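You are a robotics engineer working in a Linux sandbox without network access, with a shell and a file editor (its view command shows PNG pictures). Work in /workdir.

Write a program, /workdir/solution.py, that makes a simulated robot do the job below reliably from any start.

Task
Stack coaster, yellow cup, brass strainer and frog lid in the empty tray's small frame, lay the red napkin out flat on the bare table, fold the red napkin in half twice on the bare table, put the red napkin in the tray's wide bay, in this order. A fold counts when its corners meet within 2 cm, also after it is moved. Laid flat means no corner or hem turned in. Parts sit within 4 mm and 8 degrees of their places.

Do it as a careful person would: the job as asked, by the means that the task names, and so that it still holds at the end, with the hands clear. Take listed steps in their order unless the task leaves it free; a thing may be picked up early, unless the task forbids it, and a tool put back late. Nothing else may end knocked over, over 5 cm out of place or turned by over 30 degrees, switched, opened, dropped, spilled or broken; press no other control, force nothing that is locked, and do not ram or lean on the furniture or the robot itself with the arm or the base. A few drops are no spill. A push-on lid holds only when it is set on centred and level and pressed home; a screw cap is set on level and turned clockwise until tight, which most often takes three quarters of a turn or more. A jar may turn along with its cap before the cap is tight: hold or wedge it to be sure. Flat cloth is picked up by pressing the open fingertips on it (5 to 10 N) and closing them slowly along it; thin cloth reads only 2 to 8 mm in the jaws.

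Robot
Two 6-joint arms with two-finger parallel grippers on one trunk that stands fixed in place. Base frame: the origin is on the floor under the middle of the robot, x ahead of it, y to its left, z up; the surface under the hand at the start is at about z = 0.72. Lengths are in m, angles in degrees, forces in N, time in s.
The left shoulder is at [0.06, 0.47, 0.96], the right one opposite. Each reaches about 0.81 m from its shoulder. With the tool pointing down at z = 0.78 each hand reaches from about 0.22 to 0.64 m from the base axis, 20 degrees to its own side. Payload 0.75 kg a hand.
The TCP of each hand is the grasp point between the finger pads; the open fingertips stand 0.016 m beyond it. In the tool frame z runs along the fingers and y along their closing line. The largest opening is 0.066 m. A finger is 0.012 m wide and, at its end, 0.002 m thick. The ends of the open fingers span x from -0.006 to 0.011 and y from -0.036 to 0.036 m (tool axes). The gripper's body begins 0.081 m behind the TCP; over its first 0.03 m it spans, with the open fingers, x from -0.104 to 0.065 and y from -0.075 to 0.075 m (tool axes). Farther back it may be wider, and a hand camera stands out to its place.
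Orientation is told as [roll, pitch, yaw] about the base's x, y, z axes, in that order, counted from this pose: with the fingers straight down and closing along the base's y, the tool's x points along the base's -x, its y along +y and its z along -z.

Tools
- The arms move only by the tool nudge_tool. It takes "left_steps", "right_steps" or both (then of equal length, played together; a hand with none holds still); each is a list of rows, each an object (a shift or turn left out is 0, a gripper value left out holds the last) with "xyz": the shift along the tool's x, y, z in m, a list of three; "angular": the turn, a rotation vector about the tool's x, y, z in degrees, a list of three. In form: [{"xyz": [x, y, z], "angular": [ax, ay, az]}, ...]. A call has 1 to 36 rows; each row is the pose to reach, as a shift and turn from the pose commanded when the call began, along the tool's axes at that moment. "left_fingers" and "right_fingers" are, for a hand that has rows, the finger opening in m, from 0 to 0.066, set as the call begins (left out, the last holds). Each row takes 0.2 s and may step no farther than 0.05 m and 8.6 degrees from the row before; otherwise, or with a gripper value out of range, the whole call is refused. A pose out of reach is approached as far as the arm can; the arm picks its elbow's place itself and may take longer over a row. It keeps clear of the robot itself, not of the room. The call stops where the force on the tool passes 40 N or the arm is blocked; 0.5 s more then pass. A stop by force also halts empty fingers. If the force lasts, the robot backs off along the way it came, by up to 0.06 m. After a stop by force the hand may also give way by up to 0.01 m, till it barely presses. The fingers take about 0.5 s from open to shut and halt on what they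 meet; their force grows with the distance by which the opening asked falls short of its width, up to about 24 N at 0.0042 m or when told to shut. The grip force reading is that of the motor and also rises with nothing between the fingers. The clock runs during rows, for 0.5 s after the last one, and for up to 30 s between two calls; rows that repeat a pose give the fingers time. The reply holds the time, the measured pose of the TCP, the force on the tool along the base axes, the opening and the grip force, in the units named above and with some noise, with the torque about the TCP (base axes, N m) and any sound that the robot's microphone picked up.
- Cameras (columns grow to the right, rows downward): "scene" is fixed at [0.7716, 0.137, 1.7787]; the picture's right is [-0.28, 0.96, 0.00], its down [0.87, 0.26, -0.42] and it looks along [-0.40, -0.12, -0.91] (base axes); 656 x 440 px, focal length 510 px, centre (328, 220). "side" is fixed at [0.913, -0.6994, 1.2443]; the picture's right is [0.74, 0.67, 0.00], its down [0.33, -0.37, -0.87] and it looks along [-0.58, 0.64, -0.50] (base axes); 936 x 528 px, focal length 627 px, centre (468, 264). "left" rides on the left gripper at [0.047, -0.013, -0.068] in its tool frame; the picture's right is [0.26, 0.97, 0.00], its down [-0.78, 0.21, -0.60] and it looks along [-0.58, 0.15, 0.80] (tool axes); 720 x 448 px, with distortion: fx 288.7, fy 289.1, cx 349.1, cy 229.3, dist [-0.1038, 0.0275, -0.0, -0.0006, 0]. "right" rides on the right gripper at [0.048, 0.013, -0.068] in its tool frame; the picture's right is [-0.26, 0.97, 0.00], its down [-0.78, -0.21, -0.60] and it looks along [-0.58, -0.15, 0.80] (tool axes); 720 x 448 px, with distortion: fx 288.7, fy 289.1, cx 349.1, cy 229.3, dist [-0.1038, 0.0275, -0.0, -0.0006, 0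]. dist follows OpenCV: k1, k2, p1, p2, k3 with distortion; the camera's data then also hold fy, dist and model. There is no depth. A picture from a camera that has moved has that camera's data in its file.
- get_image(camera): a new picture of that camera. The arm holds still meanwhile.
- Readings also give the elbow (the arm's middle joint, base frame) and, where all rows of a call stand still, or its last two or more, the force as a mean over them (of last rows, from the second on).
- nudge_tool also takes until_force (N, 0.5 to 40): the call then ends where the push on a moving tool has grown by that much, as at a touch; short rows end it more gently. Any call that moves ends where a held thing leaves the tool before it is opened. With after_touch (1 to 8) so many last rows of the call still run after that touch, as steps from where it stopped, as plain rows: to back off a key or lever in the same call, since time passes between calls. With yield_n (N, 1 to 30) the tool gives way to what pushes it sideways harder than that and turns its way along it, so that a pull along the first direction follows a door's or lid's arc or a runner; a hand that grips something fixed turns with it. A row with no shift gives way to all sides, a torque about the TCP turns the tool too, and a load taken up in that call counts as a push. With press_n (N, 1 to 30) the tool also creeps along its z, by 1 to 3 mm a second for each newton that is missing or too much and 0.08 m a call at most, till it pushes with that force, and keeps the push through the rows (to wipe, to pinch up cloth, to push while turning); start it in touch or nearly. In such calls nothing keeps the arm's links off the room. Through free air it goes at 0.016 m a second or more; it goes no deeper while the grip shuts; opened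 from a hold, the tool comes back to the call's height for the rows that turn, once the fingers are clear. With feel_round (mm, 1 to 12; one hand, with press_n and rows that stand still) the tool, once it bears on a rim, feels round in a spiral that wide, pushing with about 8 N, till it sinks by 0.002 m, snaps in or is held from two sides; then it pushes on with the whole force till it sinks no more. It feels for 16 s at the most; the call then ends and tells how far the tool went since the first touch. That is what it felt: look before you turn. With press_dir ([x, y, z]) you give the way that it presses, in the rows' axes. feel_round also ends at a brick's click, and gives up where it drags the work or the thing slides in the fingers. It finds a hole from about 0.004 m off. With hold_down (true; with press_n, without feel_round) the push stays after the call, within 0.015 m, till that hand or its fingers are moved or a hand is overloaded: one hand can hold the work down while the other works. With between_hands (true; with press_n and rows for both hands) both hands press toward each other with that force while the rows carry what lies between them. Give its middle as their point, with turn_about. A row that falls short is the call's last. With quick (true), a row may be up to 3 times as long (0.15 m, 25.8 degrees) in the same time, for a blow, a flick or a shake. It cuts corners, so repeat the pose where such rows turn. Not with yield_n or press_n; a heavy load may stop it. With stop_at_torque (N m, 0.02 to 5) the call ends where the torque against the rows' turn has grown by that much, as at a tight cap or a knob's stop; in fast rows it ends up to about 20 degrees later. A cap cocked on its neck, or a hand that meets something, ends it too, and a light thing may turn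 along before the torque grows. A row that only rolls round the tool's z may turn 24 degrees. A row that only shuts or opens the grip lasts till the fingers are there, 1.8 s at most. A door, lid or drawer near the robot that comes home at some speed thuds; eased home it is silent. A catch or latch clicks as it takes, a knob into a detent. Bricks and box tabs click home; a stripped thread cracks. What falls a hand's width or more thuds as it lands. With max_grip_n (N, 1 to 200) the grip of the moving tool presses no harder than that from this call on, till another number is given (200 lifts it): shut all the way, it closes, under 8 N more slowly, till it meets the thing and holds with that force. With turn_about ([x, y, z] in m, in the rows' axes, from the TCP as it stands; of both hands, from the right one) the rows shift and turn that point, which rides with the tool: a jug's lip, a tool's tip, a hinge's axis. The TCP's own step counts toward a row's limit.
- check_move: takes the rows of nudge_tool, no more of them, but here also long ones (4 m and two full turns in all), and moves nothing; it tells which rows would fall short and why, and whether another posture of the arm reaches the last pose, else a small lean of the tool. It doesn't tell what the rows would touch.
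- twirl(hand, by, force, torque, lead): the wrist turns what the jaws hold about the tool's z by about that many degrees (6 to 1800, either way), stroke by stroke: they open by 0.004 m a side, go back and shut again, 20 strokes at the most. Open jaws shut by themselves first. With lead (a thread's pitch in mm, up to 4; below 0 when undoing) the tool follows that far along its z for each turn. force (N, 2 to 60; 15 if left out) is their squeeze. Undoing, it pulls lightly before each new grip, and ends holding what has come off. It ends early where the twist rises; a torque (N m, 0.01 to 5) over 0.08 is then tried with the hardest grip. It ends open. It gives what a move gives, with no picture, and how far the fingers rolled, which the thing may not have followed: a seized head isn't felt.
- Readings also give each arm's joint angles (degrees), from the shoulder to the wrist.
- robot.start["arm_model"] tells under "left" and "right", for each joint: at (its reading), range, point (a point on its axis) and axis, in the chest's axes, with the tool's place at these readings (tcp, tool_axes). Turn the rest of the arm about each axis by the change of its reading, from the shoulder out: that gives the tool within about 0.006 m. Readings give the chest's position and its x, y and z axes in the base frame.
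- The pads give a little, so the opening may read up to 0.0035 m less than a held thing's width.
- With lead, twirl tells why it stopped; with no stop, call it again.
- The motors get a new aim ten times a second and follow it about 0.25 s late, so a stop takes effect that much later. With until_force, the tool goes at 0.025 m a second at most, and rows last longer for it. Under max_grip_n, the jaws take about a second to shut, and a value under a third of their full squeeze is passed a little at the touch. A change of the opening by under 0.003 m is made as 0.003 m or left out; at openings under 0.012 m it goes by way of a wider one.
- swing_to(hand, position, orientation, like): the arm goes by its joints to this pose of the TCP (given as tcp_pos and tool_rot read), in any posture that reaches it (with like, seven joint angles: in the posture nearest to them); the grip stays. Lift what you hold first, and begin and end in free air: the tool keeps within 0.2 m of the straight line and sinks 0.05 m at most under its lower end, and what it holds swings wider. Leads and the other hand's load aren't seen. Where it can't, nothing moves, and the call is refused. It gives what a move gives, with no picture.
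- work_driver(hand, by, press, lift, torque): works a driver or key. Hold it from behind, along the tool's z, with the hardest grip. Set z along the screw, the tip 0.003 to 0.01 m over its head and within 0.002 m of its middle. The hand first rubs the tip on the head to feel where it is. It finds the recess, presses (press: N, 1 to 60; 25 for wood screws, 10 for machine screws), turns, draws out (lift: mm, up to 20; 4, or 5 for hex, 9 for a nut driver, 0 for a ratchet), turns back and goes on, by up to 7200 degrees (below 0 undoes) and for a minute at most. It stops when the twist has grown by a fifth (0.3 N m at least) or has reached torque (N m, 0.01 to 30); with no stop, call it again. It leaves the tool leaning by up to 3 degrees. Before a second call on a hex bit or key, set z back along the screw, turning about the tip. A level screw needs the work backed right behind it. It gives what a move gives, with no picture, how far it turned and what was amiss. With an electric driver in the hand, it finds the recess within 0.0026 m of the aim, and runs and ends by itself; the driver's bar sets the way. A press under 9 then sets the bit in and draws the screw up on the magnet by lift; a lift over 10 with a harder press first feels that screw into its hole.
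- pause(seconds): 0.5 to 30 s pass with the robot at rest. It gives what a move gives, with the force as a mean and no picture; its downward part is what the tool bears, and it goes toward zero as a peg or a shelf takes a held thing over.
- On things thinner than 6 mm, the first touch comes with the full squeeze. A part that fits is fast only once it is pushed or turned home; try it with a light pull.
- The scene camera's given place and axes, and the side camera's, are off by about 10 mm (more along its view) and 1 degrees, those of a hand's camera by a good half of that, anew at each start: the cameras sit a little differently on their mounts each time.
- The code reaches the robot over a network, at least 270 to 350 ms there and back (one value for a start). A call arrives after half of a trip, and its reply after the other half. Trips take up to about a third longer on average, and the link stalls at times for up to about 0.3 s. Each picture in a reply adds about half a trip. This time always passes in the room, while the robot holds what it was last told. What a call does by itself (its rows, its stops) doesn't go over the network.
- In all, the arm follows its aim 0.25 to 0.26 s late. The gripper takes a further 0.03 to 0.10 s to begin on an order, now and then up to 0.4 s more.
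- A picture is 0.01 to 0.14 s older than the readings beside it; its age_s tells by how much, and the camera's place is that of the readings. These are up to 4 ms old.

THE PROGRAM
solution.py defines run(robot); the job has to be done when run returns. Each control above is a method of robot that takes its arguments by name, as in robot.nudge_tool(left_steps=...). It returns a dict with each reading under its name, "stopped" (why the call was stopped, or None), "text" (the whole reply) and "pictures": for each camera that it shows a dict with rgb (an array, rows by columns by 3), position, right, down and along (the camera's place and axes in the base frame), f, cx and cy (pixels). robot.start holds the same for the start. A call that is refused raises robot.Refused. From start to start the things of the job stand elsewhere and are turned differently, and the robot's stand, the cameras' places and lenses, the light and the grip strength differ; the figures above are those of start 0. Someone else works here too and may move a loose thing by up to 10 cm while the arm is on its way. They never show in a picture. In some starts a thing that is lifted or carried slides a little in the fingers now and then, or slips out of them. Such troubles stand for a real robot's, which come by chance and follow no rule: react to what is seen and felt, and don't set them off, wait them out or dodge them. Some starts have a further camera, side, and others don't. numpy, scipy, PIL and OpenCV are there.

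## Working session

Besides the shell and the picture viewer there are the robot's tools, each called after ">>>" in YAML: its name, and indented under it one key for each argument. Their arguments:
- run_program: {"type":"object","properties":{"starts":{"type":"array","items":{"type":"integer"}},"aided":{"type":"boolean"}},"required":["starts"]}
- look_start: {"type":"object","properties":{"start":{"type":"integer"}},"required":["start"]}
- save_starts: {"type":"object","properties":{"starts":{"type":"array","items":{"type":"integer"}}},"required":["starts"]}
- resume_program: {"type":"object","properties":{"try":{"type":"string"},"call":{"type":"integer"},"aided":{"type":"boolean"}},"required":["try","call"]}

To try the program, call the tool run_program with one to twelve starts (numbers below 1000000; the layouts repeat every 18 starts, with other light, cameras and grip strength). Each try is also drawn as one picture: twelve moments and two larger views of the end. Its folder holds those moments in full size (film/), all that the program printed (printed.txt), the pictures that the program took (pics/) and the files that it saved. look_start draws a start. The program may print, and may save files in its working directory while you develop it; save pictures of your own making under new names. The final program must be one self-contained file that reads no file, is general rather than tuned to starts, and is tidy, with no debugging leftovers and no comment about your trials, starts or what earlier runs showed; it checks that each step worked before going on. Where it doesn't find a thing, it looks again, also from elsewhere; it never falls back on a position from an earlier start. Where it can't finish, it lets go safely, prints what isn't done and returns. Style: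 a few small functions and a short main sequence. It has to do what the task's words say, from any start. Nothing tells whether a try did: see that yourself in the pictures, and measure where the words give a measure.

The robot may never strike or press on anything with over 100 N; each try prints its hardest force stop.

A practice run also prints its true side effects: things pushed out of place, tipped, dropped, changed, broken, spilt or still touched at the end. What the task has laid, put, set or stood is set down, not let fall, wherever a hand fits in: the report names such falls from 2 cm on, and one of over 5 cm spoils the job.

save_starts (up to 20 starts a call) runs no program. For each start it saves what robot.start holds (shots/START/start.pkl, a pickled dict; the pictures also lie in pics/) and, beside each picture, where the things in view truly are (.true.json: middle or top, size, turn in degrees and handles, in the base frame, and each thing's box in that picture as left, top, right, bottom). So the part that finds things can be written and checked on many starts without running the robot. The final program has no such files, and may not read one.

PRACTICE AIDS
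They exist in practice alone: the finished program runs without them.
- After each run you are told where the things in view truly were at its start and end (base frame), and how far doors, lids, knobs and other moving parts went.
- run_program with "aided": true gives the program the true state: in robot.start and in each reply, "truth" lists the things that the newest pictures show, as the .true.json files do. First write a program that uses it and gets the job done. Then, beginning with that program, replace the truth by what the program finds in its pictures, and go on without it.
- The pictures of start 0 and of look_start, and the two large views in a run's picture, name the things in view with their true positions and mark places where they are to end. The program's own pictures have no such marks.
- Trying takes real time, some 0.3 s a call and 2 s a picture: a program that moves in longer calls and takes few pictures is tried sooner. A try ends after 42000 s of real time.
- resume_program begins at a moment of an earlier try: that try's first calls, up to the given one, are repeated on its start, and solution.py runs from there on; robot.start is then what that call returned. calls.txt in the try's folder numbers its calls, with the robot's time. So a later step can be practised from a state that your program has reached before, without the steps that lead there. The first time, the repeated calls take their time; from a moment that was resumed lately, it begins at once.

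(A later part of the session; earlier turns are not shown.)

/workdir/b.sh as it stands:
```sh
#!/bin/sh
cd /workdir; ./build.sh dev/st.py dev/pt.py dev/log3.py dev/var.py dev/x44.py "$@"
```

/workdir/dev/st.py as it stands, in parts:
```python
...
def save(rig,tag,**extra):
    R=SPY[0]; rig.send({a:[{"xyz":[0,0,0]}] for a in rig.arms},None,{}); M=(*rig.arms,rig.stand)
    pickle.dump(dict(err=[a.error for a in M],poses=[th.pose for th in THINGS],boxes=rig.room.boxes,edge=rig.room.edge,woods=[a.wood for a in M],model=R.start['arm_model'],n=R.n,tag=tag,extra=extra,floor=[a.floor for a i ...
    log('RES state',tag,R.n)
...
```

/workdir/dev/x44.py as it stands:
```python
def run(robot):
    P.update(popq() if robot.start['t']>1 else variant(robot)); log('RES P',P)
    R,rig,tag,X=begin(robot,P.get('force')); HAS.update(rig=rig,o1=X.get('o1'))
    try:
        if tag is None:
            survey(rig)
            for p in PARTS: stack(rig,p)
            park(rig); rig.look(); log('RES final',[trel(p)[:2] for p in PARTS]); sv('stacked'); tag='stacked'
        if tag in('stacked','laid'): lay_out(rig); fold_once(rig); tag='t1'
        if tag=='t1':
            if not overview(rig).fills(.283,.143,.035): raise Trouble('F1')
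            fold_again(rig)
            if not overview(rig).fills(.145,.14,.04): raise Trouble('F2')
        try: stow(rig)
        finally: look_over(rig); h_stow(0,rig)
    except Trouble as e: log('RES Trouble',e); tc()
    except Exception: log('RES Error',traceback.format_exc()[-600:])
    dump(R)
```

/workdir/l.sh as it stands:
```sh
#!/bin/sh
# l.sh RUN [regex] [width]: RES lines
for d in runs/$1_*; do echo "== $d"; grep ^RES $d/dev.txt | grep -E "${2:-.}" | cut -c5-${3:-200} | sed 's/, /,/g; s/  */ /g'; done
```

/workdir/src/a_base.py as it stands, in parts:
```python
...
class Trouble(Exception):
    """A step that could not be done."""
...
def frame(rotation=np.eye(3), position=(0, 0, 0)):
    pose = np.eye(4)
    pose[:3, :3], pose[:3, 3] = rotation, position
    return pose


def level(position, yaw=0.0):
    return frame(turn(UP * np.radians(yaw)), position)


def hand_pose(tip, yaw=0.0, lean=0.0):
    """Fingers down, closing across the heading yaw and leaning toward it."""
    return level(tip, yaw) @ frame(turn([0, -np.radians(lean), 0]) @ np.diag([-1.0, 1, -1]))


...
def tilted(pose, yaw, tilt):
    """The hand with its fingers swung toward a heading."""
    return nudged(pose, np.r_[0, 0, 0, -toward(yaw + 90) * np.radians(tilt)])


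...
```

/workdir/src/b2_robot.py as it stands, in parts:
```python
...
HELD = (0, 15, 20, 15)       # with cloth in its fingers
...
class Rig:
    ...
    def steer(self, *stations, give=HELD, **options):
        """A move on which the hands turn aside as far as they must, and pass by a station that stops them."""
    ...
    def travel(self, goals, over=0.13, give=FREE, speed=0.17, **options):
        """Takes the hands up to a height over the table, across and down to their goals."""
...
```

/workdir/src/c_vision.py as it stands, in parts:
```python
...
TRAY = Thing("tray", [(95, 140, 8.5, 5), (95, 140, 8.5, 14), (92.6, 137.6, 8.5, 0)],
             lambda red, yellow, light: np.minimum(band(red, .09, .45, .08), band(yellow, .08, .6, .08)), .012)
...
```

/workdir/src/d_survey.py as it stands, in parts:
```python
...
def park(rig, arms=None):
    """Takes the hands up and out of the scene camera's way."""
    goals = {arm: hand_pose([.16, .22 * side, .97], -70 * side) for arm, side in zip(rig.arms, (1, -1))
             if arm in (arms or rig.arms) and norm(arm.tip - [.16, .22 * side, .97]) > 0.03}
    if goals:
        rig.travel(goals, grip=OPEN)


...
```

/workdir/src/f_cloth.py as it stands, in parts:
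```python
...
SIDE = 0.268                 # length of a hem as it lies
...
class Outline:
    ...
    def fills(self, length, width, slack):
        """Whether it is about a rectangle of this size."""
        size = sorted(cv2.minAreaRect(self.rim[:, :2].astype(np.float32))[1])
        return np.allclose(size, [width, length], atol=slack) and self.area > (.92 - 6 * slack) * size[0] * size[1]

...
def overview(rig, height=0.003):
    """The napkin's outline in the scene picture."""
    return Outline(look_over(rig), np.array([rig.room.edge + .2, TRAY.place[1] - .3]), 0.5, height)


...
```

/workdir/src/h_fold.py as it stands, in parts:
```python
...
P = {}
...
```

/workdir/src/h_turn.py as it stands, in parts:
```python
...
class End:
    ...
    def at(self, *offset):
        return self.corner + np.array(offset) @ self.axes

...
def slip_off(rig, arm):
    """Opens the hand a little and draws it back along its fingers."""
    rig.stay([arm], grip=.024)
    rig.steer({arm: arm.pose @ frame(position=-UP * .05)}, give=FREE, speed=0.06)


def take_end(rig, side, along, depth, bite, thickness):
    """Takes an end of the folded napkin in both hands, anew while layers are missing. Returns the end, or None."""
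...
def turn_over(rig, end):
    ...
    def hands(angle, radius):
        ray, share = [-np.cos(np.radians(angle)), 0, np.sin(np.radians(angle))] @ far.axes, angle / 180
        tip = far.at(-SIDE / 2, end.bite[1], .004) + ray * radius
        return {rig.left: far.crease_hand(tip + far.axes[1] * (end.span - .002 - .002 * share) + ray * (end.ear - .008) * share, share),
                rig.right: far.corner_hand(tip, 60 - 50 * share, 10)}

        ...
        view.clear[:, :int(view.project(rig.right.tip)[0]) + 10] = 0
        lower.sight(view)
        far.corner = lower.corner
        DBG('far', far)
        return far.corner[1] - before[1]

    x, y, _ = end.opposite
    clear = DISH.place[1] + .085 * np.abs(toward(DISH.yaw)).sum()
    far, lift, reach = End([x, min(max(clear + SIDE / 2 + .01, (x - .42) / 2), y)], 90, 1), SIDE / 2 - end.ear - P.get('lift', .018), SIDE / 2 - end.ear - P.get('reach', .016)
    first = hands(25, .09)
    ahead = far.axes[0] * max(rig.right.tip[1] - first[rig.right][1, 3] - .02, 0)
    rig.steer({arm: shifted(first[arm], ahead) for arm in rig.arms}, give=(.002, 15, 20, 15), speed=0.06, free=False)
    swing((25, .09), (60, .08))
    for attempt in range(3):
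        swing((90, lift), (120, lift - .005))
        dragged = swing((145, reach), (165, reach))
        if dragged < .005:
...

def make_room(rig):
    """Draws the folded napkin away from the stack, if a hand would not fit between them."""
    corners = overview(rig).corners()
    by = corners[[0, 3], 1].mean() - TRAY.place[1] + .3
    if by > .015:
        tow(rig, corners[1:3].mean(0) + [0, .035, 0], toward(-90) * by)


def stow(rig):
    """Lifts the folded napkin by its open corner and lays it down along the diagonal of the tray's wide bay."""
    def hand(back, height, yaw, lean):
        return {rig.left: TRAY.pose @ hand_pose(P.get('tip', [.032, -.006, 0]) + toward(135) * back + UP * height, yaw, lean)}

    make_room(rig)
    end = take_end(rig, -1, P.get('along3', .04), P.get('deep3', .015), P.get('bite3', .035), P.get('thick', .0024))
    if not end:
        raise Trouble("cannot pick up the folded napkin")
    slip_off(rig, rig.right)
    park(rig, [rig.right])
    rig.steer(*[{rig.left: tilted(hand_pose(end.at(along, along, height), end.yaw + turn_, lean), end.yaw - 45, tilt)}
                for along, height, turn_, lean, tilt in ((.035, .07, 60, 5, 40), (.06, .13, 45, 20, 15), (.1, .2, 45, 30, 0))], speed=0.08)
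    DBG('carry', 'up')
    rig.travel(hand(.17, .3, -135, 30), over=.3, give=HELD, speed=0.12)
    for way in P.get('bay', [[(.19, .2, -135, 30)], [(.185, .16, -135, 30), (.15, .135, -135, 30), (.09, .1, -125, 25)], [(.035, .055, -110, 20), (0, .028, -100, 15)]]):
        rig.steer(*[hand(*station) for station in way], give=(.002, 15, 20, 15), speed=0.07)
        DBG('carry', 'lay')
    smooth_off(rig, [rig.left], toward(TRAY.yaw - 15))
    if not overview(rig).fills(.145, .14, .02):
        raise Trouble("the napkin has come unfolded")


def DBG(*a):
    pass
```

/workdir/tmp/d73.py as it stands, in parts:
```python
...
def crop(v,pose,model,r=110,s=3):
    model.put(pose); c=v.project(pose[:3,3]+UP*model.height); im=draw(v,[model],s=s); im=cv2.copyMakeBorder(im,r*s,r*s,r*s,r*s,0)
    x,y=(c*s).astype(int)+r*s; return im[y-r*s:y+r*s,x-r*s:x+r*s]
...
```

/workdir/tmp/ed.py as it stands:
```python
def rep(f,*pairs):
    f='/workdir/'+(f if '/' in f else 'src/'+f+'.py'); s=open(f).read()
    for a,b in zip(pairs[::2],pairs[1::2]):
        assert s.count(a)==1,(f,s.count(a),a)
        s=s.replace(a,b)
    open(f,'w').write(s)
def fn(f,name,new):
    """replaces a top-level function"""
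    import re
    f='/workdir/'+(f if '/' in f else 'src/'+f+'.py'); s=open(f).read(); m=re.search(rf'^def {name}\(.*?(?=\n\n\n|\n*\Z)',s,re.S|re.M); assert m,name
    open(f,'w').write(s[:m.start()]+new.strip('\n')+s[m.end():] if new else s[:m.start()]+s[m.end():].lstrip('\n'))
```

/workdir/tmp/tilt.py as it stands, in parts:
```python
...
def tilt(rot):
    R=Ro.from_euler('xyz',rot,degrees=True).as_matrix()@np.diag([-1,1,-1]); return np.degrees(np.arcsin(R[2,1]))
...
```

View /workdir/tmp/v.png

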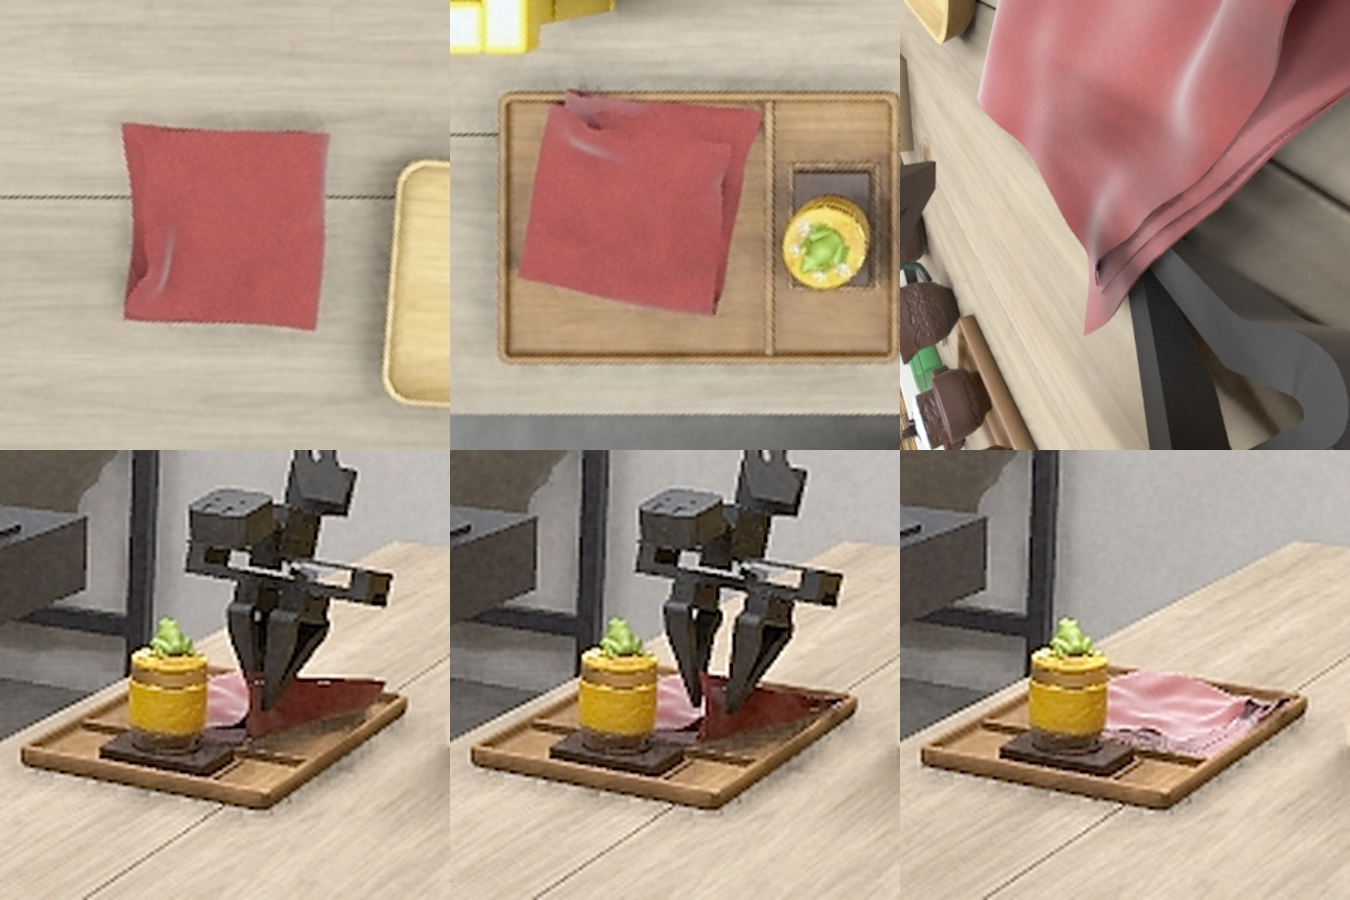

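```bash
cd /workdir; grep -n "def stow" -A32 bak/src_166/h_fold.py; grep -n "def gather" -A28 bak/src_166/h_fold.py
```

```text
243:def stow(rig, guess, outward):
244-    """Lays the folded napkin in the tray's wide bay."""
245-    corner, yaw = apply(TRAY.pose, [.066, -.022, .007]), TRAY.yaw - 45
246-    if not (gather(rig, guess, outward) and lift_packet(rig, outward)):
247-        return let_go(rig, [rig.left])
248-    rig.steer(lifted(now([rig.left]), .09), {rig.left: hand_pose(corner - toward(yaw) * .12 + UP * .31, yaw, 15)}, free=False)
249-    return lay_packet(rig, corner, yaw)
250-
251-
252-def DBG(*a):
253-    pass
200:def gather(rig, guess, outward):
201-    """Takes all four corners in the left hand, which brings them into line."""
202-    arm, corner = rig.left, open_corner(rig, guess, outward)
203-    return corner is not None and sweep(
204-        rig, {arm: stance(rig, arm, corner, outward + 180, OPEN, P.get('bite', .028), 0, True)[1](corner)}, OPEN)
205-
206-
207-def lift_packet(rig, outward):
208-    """Lifts the folded napkin by its gathered corners."""
209-    grip = rig.left.pose
210-    rig.steer(*[{rig.left: shifted(grip, UP * rise - toward(outward) * back)}
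211-                for rise, back in ((.04, 0), (.13, .03), (.22, .07))], free=False)
212-    return has_cloth(rig.left)
213-
214-
215-def lay_packet(rig, corner, yaw):
216-    """Draws the hanging napkin down along a heading, so that its open corner comes to lie at this point."""
217-    arm = rig.left
218-
219-    def hand(back, height, lean):
220-        return {arm: hand_pose(corner - toward(yaw) * back + UP * height, yaw, lean)}
221-
222-    rig.steer(hand(.21, .22, 0), free=False)
223-    rig.steer(hand(.2, .17, 0), hand(.16, .145, 15), hand(.095, .115, 15), hand(.033, .055, 25), speed=0.1, free=False)
224-    rig.steer(hand(0, .012, 25), speed=0.05)
225-    held = has_cloth(arm)
226-    let_go(rig, [arm], .04)
227-    return held
228-
```

```bash
cd /workdir; for d in runs/1[4-7]*; do if grep -q 'RES STOW\|RES stow' $d/dev.txt 2>/dev/null; then echo "== $d"; grep 'RES F2\|RES STOW\|RES  sweep\|RES gather\|RES  gather\|RES stow' $d/dev.txt | awk '/F2/{on=1} on' | sed 's/, /,/g' | cut -c5-170; fi; done | tail -50
```

```text
== runs/160_start54
F2 1 165 diag [-88,60,-1,30] fan [-42,32,-41,51] z [1,1,1,5] [95,5]
 sweep True [('l',0.0019,'hd45 t0>0',[1,-2,0],[[-14,-1,-7],[12,22,-17]])]
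 sweep True [('l',0.0024,'hd45 t0>0',[0,-1,0],[[-16,-2,-12],[8,-1,-17]])]
STOW True 3D 195 xy 194 diag [-56,89,-100,67] fan [7,9,-39,23] z [17,13,1,23] at [-2,-29] box [-138,-86] [67,114] (0.29,0.765)
== runs/160_start55
F2 1 29 diag [-2,3,1,-2] fan [-4,12,-17,8] z [1,1,2,14] [113,58]
 sweep True [('l',0.0032,'hd45 t0>0',[1,-4,1],[[-18,-4,1],[-6,1,-4],[-11,-2,-3],[-1,0,-25]])]
 sweep True [('l',0.0021,'hd45 t0>0',[2,-3,0],[[-12,-1,-7],[-2,-2,-7],[-10,-1,-7],[-6,0,-26]])]
STOW True 3D 23 xy 10 diag [-5,3,0,1] fan [3,2,-6,0] z [16,11,11,34] at [68,-72] box [-54,-73] [77,71] (0.21,0.761)
== runs/160_start57
F2 1 26 diag [9,-14,-4,9] fan [-7,5,-4,5] z [6,1,4,1] [105,50]
 sweep True [('l',0.0017,'hd45 t0>0',[1,0,-1],[[3,0,-15],[8,0,-12],[-1,0,-3],[16,4,-2]])]
 sweep True [('l',0.0024,'hd45 t0>0',[0,1,-1],[[-5,-1,-18],[1,0,-10],[-10,1,-4]])]
STOW True 3D 192 xy 192 diag [43,-131,38,51] fan [-27,53,-17,-9] z [20,1,16,10] at [43,-33] box [-67,-76] [73,130] (0.27,0.766)
== runs/160_start59
F2 1 26 diag [5,-4,-4,3] fan [-7,14,-12,5] z [10,1,5,9] [113,57]
 sweep True [('l',0.0021,'hd45 t0>0',[1,-1,0],[[-2,-2,-18],[1,-2,-10],[-11,0,-13],[3,-1,1]])]
 sweep True [('l',0.0023,'hd45 t0>0',[5,-1,0],[[-4,-2,-16],[1,-2,-7],[-10,0,-14],[3,-1,-1]])]
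STOW True 3D 15 xy 8 diag [2,-2,-3,2] fan [1,0,-3,2] z [24,10,14,25] at [67,-79] box [-57,-80] [82,53] (0.24,0.759)
== runs/160_start61
F2 1 95 diag [-28,8,-1,21] fan [-11,10,-45,47] z [1,1,8,6] [111,42]
 sweep True [('l',0.0015,'hd45 t0>0',[0,-1,0],[[37,-23,0],[-12,4,0],[4,-2,0]])]
 sweep True [('l',0.0012,'hd45 t0>0',[0,-1,-1],[[-4,-1,-15]])]
STOW True 3D 265 xy 265 diag [17,-103,-48,134] fan [-84,91,22,-29] z [7,1,13,8] at [-16,35] box [-128,-80] [58,172] (0.36,0.77)
== runs/160_start62
F2 1 79 diag [-34,8,-15,42] fan [-4,14,-29,19] z [1,1,1,4] [102,23]
 sweep True [('l',0.0018,'hd45 t0>0',[3,0,-1],[[-4,-2,-10],[26,-4,-2]])]
 sweep True [('l',0.0014,'hd45 t0>0',[2,-3,-1],[[-11,0,-11]])]
STOW True 3D 248 xy 247 diag [-1,-64,-88,153] fan [-112,57,57,-3] z [10,1,10,18] at [-36,29] box [-127,-81] [69,139] (0.35,0.768)
== runs/167_start77
F2 True 1 3D 24 xy 24 diag [-2,8,-2,-4] fan [-9,14,-5,1] z [2,1,9,14]
 sweep True [('l',0.0052,'hd44 t0>0',[1,-1,3],[[-1,-2,-2],[-11,-1,0],[4,0,-17],[13,-1,-37]])]
 sweep True [('l',0.0034,'hd53 t0>0',[4,-4,1],[[-11,-3,-10],[-23,-5,-8],[-1,-2,-21],[7,-3,-30]])]
STOW 3D 39 xy 35 diag [6,18,-7,-17] fan [-3,2,-3,5] z [20,15,28,32] box [-73,-93] [75,53] (0.24,0.757)
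```

```bash
cd /workdir; for r in 202 203 204 208; do ./l.sh $r 'RES end -1|pinched|taken|carry up|STOW' 200 | sed 's/RES//' | awk '/==/{on=0;h=$0;next} /end -1/{on=1} on{if(h){print h;h=""}; print}' | sed -E "s/ +/ /g" | cut -c1-150; done | head -70
```

```text
== runs/202_start77
end -1 [487,32] -86 [[10,10,0],[4,-1,2],[-5,1,1],[-3,-2,4]]
 pinched 0.0027 hd-267 t41>12 [21,105,4] moved [[5,-11,0],[6,-11,0],[6,-12,0],[6,-10,0]]
 taken True [0.0031,0.0027] [[-1,2,-10],[-5,2,-17],[0,0,-24],[0,0,-23]] [25,16,101,36]
 carry up 0.0029 hd-42 t30>-40 [15,-496,190] [[-3,0,-10],[-5,-1,-16],[1,-1,-23],[0,-3,-20]]
STOW 3D 9 xy 8 [[-1,-3,7],[2,-4,8],[2,2,8],[-3,4,12]] box [-74,-76] [71,75] (0.28,0.746)
== runs/203_start86
end -1 [457,70] -95 [[6,0,1],[-5,-3,7],[59,6,5],[58,34,32]]
 pinched 0.0077 hd85 t31>7 [39,109,2] moved [[3,-5,0],[2,-4,2],[-1,3,4],[1,-2,1]]
 carry up 0.002 hd-50 t30>-49 [-31,-434,195] [[-4,0,-10],[-1,-1,-15],[70,-5,182],[62,52,188]]
STOW 3D 239 xy 239 [[89,-75,7],[90,-72,12],[-64,95,1],[-114,52,4]] box [-151,-70] [65,103] (0.35,0.777)
== runs/203_start88
end -1 [486,-8] -92 [[-40,35,1],[-23,16,1],[2,0,35],[122,100,6]]
 pinched 0.0042 hd88 t36>7 [-2,131,5] moved [[0,0,0],[0,0,0],[2,0,1],[-2,-2,6]]
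 carry up 0.0007 hd-47 t29>-47 [46,-346,192] [[102,116,151],[90,108,166],[-8,1,-3],[85,-75,156]]
STOW 3D 236 xy 236 [[-20,-112,30],[-74,62,-3],[104,-75,22],[-11,124,11]] box [-154,-103] [32,126] (0.29,0.778)
== runs/204_start103
end -1 [449,69] -97 [[-6,-2,1],[18,-3,4],[-17,17,12],[12,-7,5]]
 pinched 0.0023 hd83 t36>31 [33,103,11] moved [[3,-11,0],[3,-8,-1],[1,-14,-4],[1,-4,3]]
 taken True [0.0015,0.0023] [[-15,2,-16],[-15,1,2],[11,1,-23],[-9,0,-3]] [24,18,96,32]
end -1 [460,66] -104 [[-6,-2,1],[17,1,3],[-14,21,4],[12,2,4]]
 pinched 0.0023 hd75 t34>15 [34,113,7] moved [[1,-1,0],[1,-1,0],[0,-1,-1],[-3,5,1]]
 taken True [0.0015,0.0023] [[-4,0,-16],[-6,0,2],[16,6,-20],[0,0,-2]] [26,16,96,34]
end -1 [452,64] -111 [[-5,-2,1],[16,-1,2],[-13,19,2],[13,1,3]]
 pinched 0.0023 hd68 t34>9 [29,105,8] moved [[2,-6,0],[3,-6,0],[3,-7,0],[-2,4,2]]
 taken True [0.0015,0.0023] [[-10,2,-19],[-9,0,0],[15,-4,-23],[-1,0,-3]] [25,17,94,34]
 carry up 0.0015 hd-66 t30>-65 [-57,-405,196] [[-11,4,-18],[-7,2,3],[19,-5,-19],[0,2,0]]
STOW 3D 33 xy 33 [[14,-12,7],[-12,-6,8],[12,18,13],[-14,2,12]] box [-75,-73] [70,74] (0.25,0.763)
== runs/204_start106
end -1 [496,-31] -80 [[-18,21,3],[-13,22,10],[-2,-7,5],[26,-11,1]]
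 pinched 0.0019 hd-261 t36>19 [20,127,2] moved [[7,-19,0],[7,-19,0],[10,-16,-1],[7,-11,1]]
 taken True [0.0015,0.0015] [[4,31,-22],[9,24,-22],[-18,-1,-9],[-19,0,14]] [26,17,131,33]
end -1 [515,-42] -90 [[-23,22,3],[-17,26,9],[-3,-7,1],[22,-8,1]]
 pinched 0.0022 hd90 t41>16 [23,130,9] moved [[0,1,0],[0,1,-1],[0,1,0],[-1,1,0]]
 taken True [0.0015,0.0022] [[0,30,-22],[8,23,-23],[-22,0,-9],[-23,-2,15]] [26,18,109,34]
end -1 [514,-42] -95 [[-24,26,4],[-19,33,7],[-6,-4,1],[18,-7,1]]
 pinched 0.0022 hd86 t43>18 [29,137,7] moved [[2,-6,0],[2,-6,0],[3,-2,0],[2,-1,0]]
 taken True [0.0015,0.0019] [[6,-2,-22],[14,-2,-19],[-18,0,-4],[-20,-3,20]] [25,17,117,34]
 carry up 0.0015 hd-50 t34>-50 [60,-372,192] [[108,128,153],[110,119,148],[-17,3,-4],[51,41,165]]
STOW 3D 225 xy 225 [[-30,-36,12],[-78,66,16],[99,-74,10],[7,45,7]] box [-136,-70] [41,121] (0.27,0.771)
== runs/204_start90
end -1 [465,4] -100 [[-5,2,1],[10,6,2],[13,-12,30],[16,-8,22]]
 pinched 0.0026 hd79 t36>27 [45,112,8] moved [[2,-17,0],[3,-16,1],[33,-12,-14],[24,-16,-13]]
 taken True [0.003,0.0021] [[-4,5,-21],[2,4,-7],[-10,3,13],[-9,5,12]] [26,17,118,32]
 carry up 0.003 hd-55 t30>-55 [-13,-396,190] [[-4,4,-20],[2,2,-6],[-9,1,14],[-9,3,12]]
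STOW 3D 52 xy 52 [[29,0,7],[10,8,10],[-23,-6,14],[-17,-3,11]] box [-42,-66] [79,74] (0.23,0.747)
== runs/204_start91
end -1 [451,24] -84 [[12,0,1],[21,-2,1],[-4,-2,1],[14,-7,4]]
 pinched 0.0038 hd-264 t37>24 [24,97,4] moved [[5,-10,0],[4,-9,1],[-1,1,1],[-4,6,0]]
 taken True [0.0017,0.0026] [[-13,-3,-2],[-13,-7,5],[13,-5,-22],[6,-3,-3]] [26,17,93,35]
end -1 [447,20] -92 [[17,-21,1],[27,-21,5],[-4,-1,6],[17,-9,4]]
 pinched 0.006 hd88 t38>23 [31,92,3] moved [[2,-4,0],[2,-4,0],[1,-5,-1],[-1,-1,0]]
 taken False [0.0,0.006] [[-24,11,2],[-20,2,7],[2,21,-16],[-1,10,3]] False
end -1 [472,-8] -107 [[-5,-1,1],[5,1,5],[-24,26,4],[-3,19,5]]
 pinched 0.0026 hd72 t36>-7 [16,117,7] moved [[0,1,0],[0,2,0],[-1,1,-1],[-2,2,-1]]
 taken True [0.0017,0.0024] [[-7,-1,-10],[1,-2,0],[18,-3,-32],[14,-18,-13]] [26,18,96,33]
 carry up 0.0014 hd-62 t30>-61 [-42,-373,194] [[-9,1,-12],[0,0,-1],[175,-90,136],[109,2,142]]
STOW 3D 240 xy 240 [[99,-46,7],[83,-34,9],[-110,73,6],[-74,5,1]] box [-144,-71] [63,70] (0.31,0.772)
== runs/208_start119
end -1 [435,102] -104 [[0,-1,1],[-4,-5,1],[33,-1,3],[27,-10,7]]
 pinched 0.003 hd75 t30>34 [19,101,2] moved [[9,-18,0],[9,-18,0],[9,-14,0],[8,-14,1]]
 taken True [0.0015,0.0019] [[-6,3,-17],[-7,1,-20],[5,-10,7],[-8,-17,8]] [26,17,108,26]
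end -1 [451,79] -124 [[-3,-3,1],[-5,-4,1],[31,1,4],[27,-11,7]]
 pinched 0.0061 hd57 t36>28 [32,108,3] moved [[2,-4,0],[2,-4,0],[1,-3,1],[-9,3,2]]
 taken True [0.0019,0.0023] [[-7,4,-22],[-6,3,-24],[6,1,6],[0,2,-3]] [26,18,99,35]
end -1 [447,77] -134 [[-2,-5,1],[-3,-3,1],[31,2,4],[22,-2,5]]
 pinched 0.0015 hd45 t40>26 [30,101,6] moved [[3,-6,0],[2,-6,0],[3,-4,-1],[4,-8,0]]
 taken False [0.0,0.0015] [[-63,6,30],[-64,8,27],[-6,12,10],[-14,14,4]] False
STOW 3D 58 xy 58 [[14,-23,1],[17,-21,1],[-21,23,2],[-11,22,4]] box [-112,-497] [76,-328] (0.3,0.763)
== runs/208_start120
```

```bash
cd /workdir/tmp && cat > e5.py <<'EOF'
from ed import *
rep('h_turn',"P.get('lift', .018)","P.get('lift', .013)","P.get('reach', .016)","P.get('reach', .011)",
"far.at(-SIDE / 2, end.bite[1], .004)","far.at(-SIDE / 2, end.bite[1] - P.get('out', .007) * share, .004)")
fn('h_turn','stow','''def stow(rig):
    """Lifts the folded napkin by its open corner, stands it on its fold in the tray's wide bay and lays it down."""
    def hand(place, x, y, height, lean, tilt):
        return {rig.left: place @ tilted(hand_pose([x, y, height], 0, lean), -90, tilt)}

    make_room(rig)
    end = take_end(rig, -1, P.get('along3', .04), P.get('deep3', .015), P.get('bite3', .035), P.get('thick', .0024))
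    if not end:
        raise Trouble("cannot pick up the folded napkin")
    slip_off(rig, rig.right)
    park(rig, [rig.right])
    here, bay = level(end.at(.07, .07, 0), end.yaw + 90), TRAY.pose @ frame(position=[0, .044, .006])
    rig.steer(*[hand(here, *station) for station in STAND[-2::-1]], speed=0.08)
    DBG('carry', 'up')
    rig.travel(hand(bay, 0, -.02, .28, 30, 0), over=.29, give=HELD, speed=0.12)
    for way in (STAND[:2], STAND[2:4], STAND[4:]):
        rig.steer(*[hand(bay, *station) for station in way], give=(.002, 15, 20, 15), speed=0.07)
        DBG('carry', 'lay')
    slip_off(rig, rig.left)
    DBG('off', rig.left)
    if not overview(rig).fills(.145, .14, .02):
        raise Trouble("the napkin has come unfolded")
''')
rep('h_turn','''

def make_room(''','''

# Stations of the hand that lays the folded napkin down: x, y and height from its middle, lean and tilt.
STAND = [(-.005, -.07, .19, 30, 0), (-.005, -.072, .15, 30, 5), (.02, -.05, .122, 20, 15), (.036, -.005, .095, 13, 28),
         (.042, .028, .058, 12, 38), (.042, .04, .022, 12, 40)]


def make_room(''')
EOF
python e5.py; cd ..; ./b.sh; S=1 python tmp/dry3.py 0 2 5 6 9 12 16 17 | grep '^ ' | awk -F'|' '{print $6,$7,$8,$9,$10,$11}' | sed -E "s/, 'hd[^']*'//g" | cut -c1-260
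```

```text
2174 solution.py
 up 83/21/85['hd-11 t46>-25']   lay 41/25/81['hd-0 t30>-9']   lay 52/20/55['hd-0 t31>-64']   lay 70/37/69['hd0 t41>-72']   off 68/46/67 
 up 100/25/81['hd-10 t46>-22']   lay 40/22/77['hd0 t30>-9']   lay 42/23/31['hd0 t31>-64']   lay 55/47/51['hd0 t41>-72']   off 54/55/51 
 up 83/21/85['hd-11 t45>-24']   lay 41/19/81['hd0 t30>-8']   lay 46/19/48['hd-0 t31>-64']   lay 55/46/67['hd0 t41>-72']   off 53/54/66 
 up 83/21/85['hd-11 t45>-25']   lay 41/28/81['hd-0 t30>-9']   lay 57/19/68['hd-0 t31>-64']   lay 75/34/79['hd0 t41>-72']   off 72/44/77 
 up 69/25/108['hd-29 t62>-44']   lay 58/28/98['hd-0 t30>-9']   lay 51/22/73['hd0 t31>-64']   lay 85/28/68['hd0 t41>-72']   off 83/38/66 
 up 102/25/78['hd-7 t42>-18']   lay 38/20/75['hd0 t30>-9']   lay 40/22/35['hd-0 t31>-64']   lay 51/52/52['hd0 t41>-72']   off 50/59/51 
 up 85/20/92['hd-16 t50>-32']   lay 44/32/86['hd-0 t30>-9']   lay 59/18/78['hd-0 t31>-64']   lay 86/29/80['hd0 t41>-72']   off 82/41/78 
 up 83/21/85['hd-11 t45>-25']   lay 41/23/81['hd-0 t30>-9']   lay 52/19/48['hd0 t30>-64']   lay 65/40/77['hd0 t41>-72']   off 62/48/75 
```

```bash
cd /workdir/tmp && cat > e6.py <<'EOF'
from ed import *
rep('h_turn',"for station in STAND[-2::-1]]","for station in ((.04, .03, .07, 15, 32), (.01, .02, .13, 25, 15), (-.02, .03, .19, 30, 0))]")
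EOF
python e6.py; cd ..; ./b.sh; python tmp/dry3.py | grep '^ ' | awk -F'|' '{print $6,$7,$8,$9,$10,$11}' | sort | uniq -c;  echo "dict(pics=0,deep3=.007)" > dev/q.txt
```

```text
2174 solution.py
     18  up   lay   lay   lay   off 
```

>>> resume_program:
  try: "runs/203_start86"
  call: 228
  aided: true

```text
start 86: the program ran to its end; ended at 631 s after 96 calls; force stops 0; side effects: none; picture: runs/210_start86/film.png
truly, at the start (base frame, m): wooden coaster middle [0.545, 0.385, 0.728], turned -138.0 degrees; yellow guest cup middle [0.568, 0.152, 0.745], turned 175.0 degrees; brass strainer middle [0.452, 0.167, 0.736], turned -127.0 degrees; frog lid middle [0.362, 0.115, 0.737], turned -78.0 degrees; red napkin middle [0.384, -0.202, 0.738], its own corners [[0.315, -0.122, 0.749], [0.299, -0.259, 0.748], [0.456, -0.283, 0.725], [0.464, -0.133, 0.73]], 31% lying open; bare table top [0.493, 0.14, 0.72], turned -90.0 degrees; tray's wide bay top [0.385, 0.464, 0.726], turned -90.0 degrees; bamboo dish middle [0.387, -0.203, 0.731], turned -94.0 degrees; guest tray middle [0.385, 0.42, 0.728], turned -90.0 degrees; spare wooden slat middle [0.692, 0.485, 0.886], turned -90.0 degrees
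truly, at the end (base frame, m): wooden coaster middle [0.385, 0.323, 0.734], turned -90.0 degrees; yellow guest cup middle [0.385, 0.322, 0.765], turned -133.0 degrees; brass strainer middle [0.385, 0.322, 0.784], turned -115.0 degrees; frog lid middle [0.385, 0.322, 0.811], turned -47.0 degrees; red napkin middle [0.405, 0.461, 0.737], its own corners [[0.485, 0.524, 0.745], [0.505, 0.362, 0.726], [0.453, 0.533, 0.732], [0.454, 0.535, 0.727]], 35% lying open; bare table top [0.493, 0.14, 0.72], turned -90.0 degrees; tray's wide bay top [0.385, 0.461, 0.726], turned -90.0 degrees; bamboo dish middle [0.387, -0.203, 0.731], turned -94.0 degrees; guest tray middle [0.385, 0.417, 0.728], turned -90.0 degrees
truly, parts that move: tea scale tare button slides from 0 (shut) to 2 (open) mm: -0 at the start, -0 to -0 on the way, -0 at the end
```

```bash
cd /workdir; ./l.sh 210 '.' 200 | grep -v 'overview\|sight'; python tmp/ev.py 210 86 '(carry|off)' '3 4 5 6' 'side|scene' 0 4 '(500,100,720,320)'
```

```text
== runs/210_start86
Q dict(pics=0,deep3=.007)
P {'pics': 0,'deep3': 0.007}
end 1 [446,-59] 89 [[276,-7,1],[286,-9,7],[7,-5,9],[0,-3,7]]
 crease [-18,127]
 pinched 0.0022 hd-90 t40>-33 [4,104,8] moved [[1,-2,1],[0,-1,-1]]
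 slide hd-5 t54>130 [61,72,-8] [-4,94,17] [[1,5,6],[-7,9,4]]
 slide hd-2 t52>128 [61,69,-7] [27,94,6] [[3,7,7],[-6,12,7]]
 slide hd-1 t45>97 [66,44,-13] [29,22,-1] [[17,-2,28],[11,1,30]]
 taken True [0.002,0.002] [[-17,4,-29],[-15,2,-35]] [30,22,90,34]
 far [506,53] c [[-9,5,1],[0,1,7],[-212,63,99],[-219,69,100]] tips [[-196,153,70],[-194,74,72]] ['hd-36 t36>-36','hd0 t45>76'] [0.002,0.002]
 far [502,66] c [[-9,3,1],[1,1,7],[-118,3,106],[-125,7,110]] tips [[-99,100,93],[-108,12,76]] ['hd6 t32>-36','hd-0 t28>68'] [0.002,0.002]
 far [503,66] c [[-9,4,1],[1,2,8],[-54,8,55],[-60,13,61]] tips [[-30,106,39],[-51,15,23]] ['hd40 t33>-32','hd1 t21>48'] [0.002,0.002]
 far [503,66] c [[-12,2,1],[-3,-1,9],[-50,8,45],[-56,13,51]] tips [[-21,100,17],[-46,15,14]] ['hd46 t35>-27','hd0 t22>47'] [0.002,0.002]
 off [503,59] [[-1,-4,1],[2,5,8],[-1,-30,45],[0,-54,43]] tip [-14,-39,13]
 off [504,60] [[-3,-4,1],[2,5,1],[9,8,1],[10,7,2]] tip [-10,7,26]
F2 True 3D 17 xy 17 [[-8,-8,1],[-3,1,1],[4,4,1],[5,3,2]]
state t2 276
room 3D 17 xy 17 [[-8,-8,1],[-3,1,1],[4,4,1],[5,3,2]] [123,-353,1]
end -1 [512,63] -102 [[10,9,1],[0,6,1],[-5,0,1],[-4,-1,2]]
 crease [-1,146]
 pinched 0.0022 hd78 t44>17 [35,126,4] moved [[2,-10,-1],[2,-10,0],[3,-10,0],[2,-8,0]]
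 slide hd13 t55>-90 [91,45,-37] [-9,114,15] [[17,10,1],[7,7,1],[0,2,1],[-1,1,1]]
 slide hd18 t55>-92 [92,43,-31] [31,115,4] [[17,10,0],[7,7,1],[-2,4,1],[-2,3,1]]
 slide hd-11 t57>-90 [82,46,-34] [37,27,5] [[53,-39,1],[42,-44,7],[9,-2,13],[9,-2,25]]
 taken True [0.0027,0.0015] [[-62,4,31],[-59,12,2],[-31,8,-25],[-32,1,-31]] [38,27,108,38]
 carry up 0.0027 hd-12 t30>-12 [40,-369,183] [[-14,-43,171],[-61,-10,2],[-33,1,-27],[-32,-6,-32]]
 carry lay 0.0027 hd0 t29>-7 [-5,-27,156] [[-31,-13,173],[-62,-2,1],[-32,1,-28],[-31,-6,-34]]
 carry lay 0.0027 hd-0 t32>-64 [36,37,101] [[-53,-31,143],[-56,19,1],[-30,2,-26],[-30,-7,-33]]
 carry lay 0.0027 hd0 t42>-72 [43,82,28] [[-53,-90,119],[-53,20,-1],[-31,2,-25],[-30,-5,-32]]
 off [496,442] [[10,-81,6],[-10,81,25],[-41,92,7],[-42,90,12]] tip [-77,88,65]
STOW 3D 180 xy 180 [[31,-127,6],[11,35,25],[-20,47,7],[-21,45,12]] box [-42,-109] [120,89] (0.35,0.762)
Trouble the napkin has come unfolded
```

View /workdir/tmp/v.png

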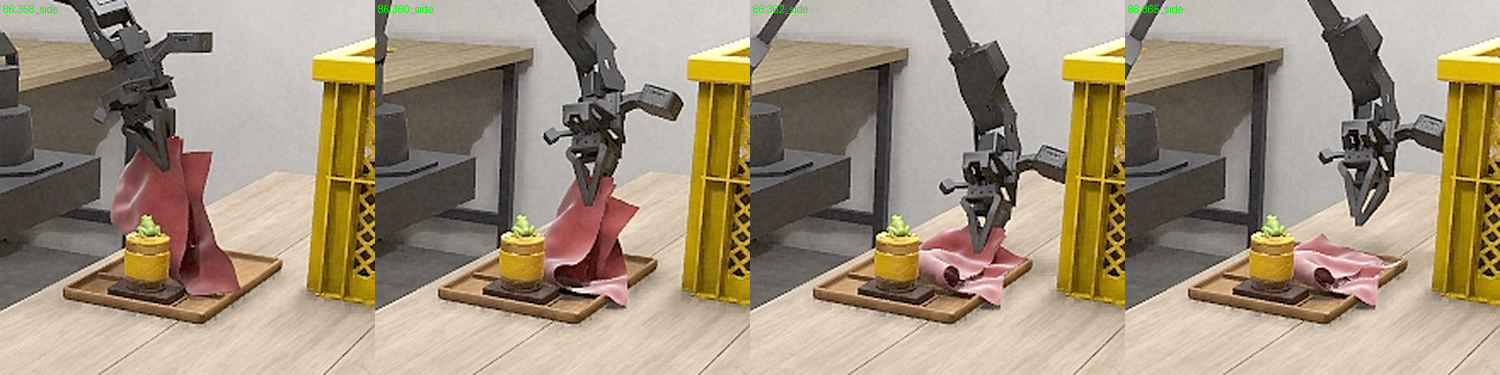

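```bash
cd /workdir; ls runs/210_start86/pics/*.png | tail -22 | xargs -n1 basename | tr '\n' ' '; python - <<'EOF'
import glob,numpy as np
from PIL import Image
ims=[]
for r in (209,210):
    d=f'runs/{r}_start86/pics/'; F=sorted(glob.glob(d+'3*.png')); L=[f for f in F if 'left' in f][-2:]; R=[f for f in F if 'right' in f][-1]; S=[f for f in F if 'side' in f and f>R]
    ims+=[Image.open(R).convert('RGB').crop((136,0,584,448)),Image.open(L[0]).convert('RGB').crop((200,0,648,448))]+[Image.open(f).convert('RGB').crop((420,270,580,430)) for f in S[:4]]
W=Image.new('RGB',(1500,1000))
for i,m in enumerate(ims): W.paste(Image.fromarray(((np.asarray(m.resize((375,333),Image.LANCZOS))/255.)**.7*255).astype('uint8')),(i%4*375,i//4*333))
W.save('tmp/v.png')
EOF
```

```text
321_scene.png 322_scene.png 323_side.png 324_scene.png 325_side.png 328_right.png 337_side.png 340_left.png 342_side.png 344_side.png 346_side.png 347_left.png 349_side.png 354_side.png 358_side.png 360_side.png 362_side.png 365_side.png 367_scene.png 368_scene.png 369_side.png 370_side.png 
```

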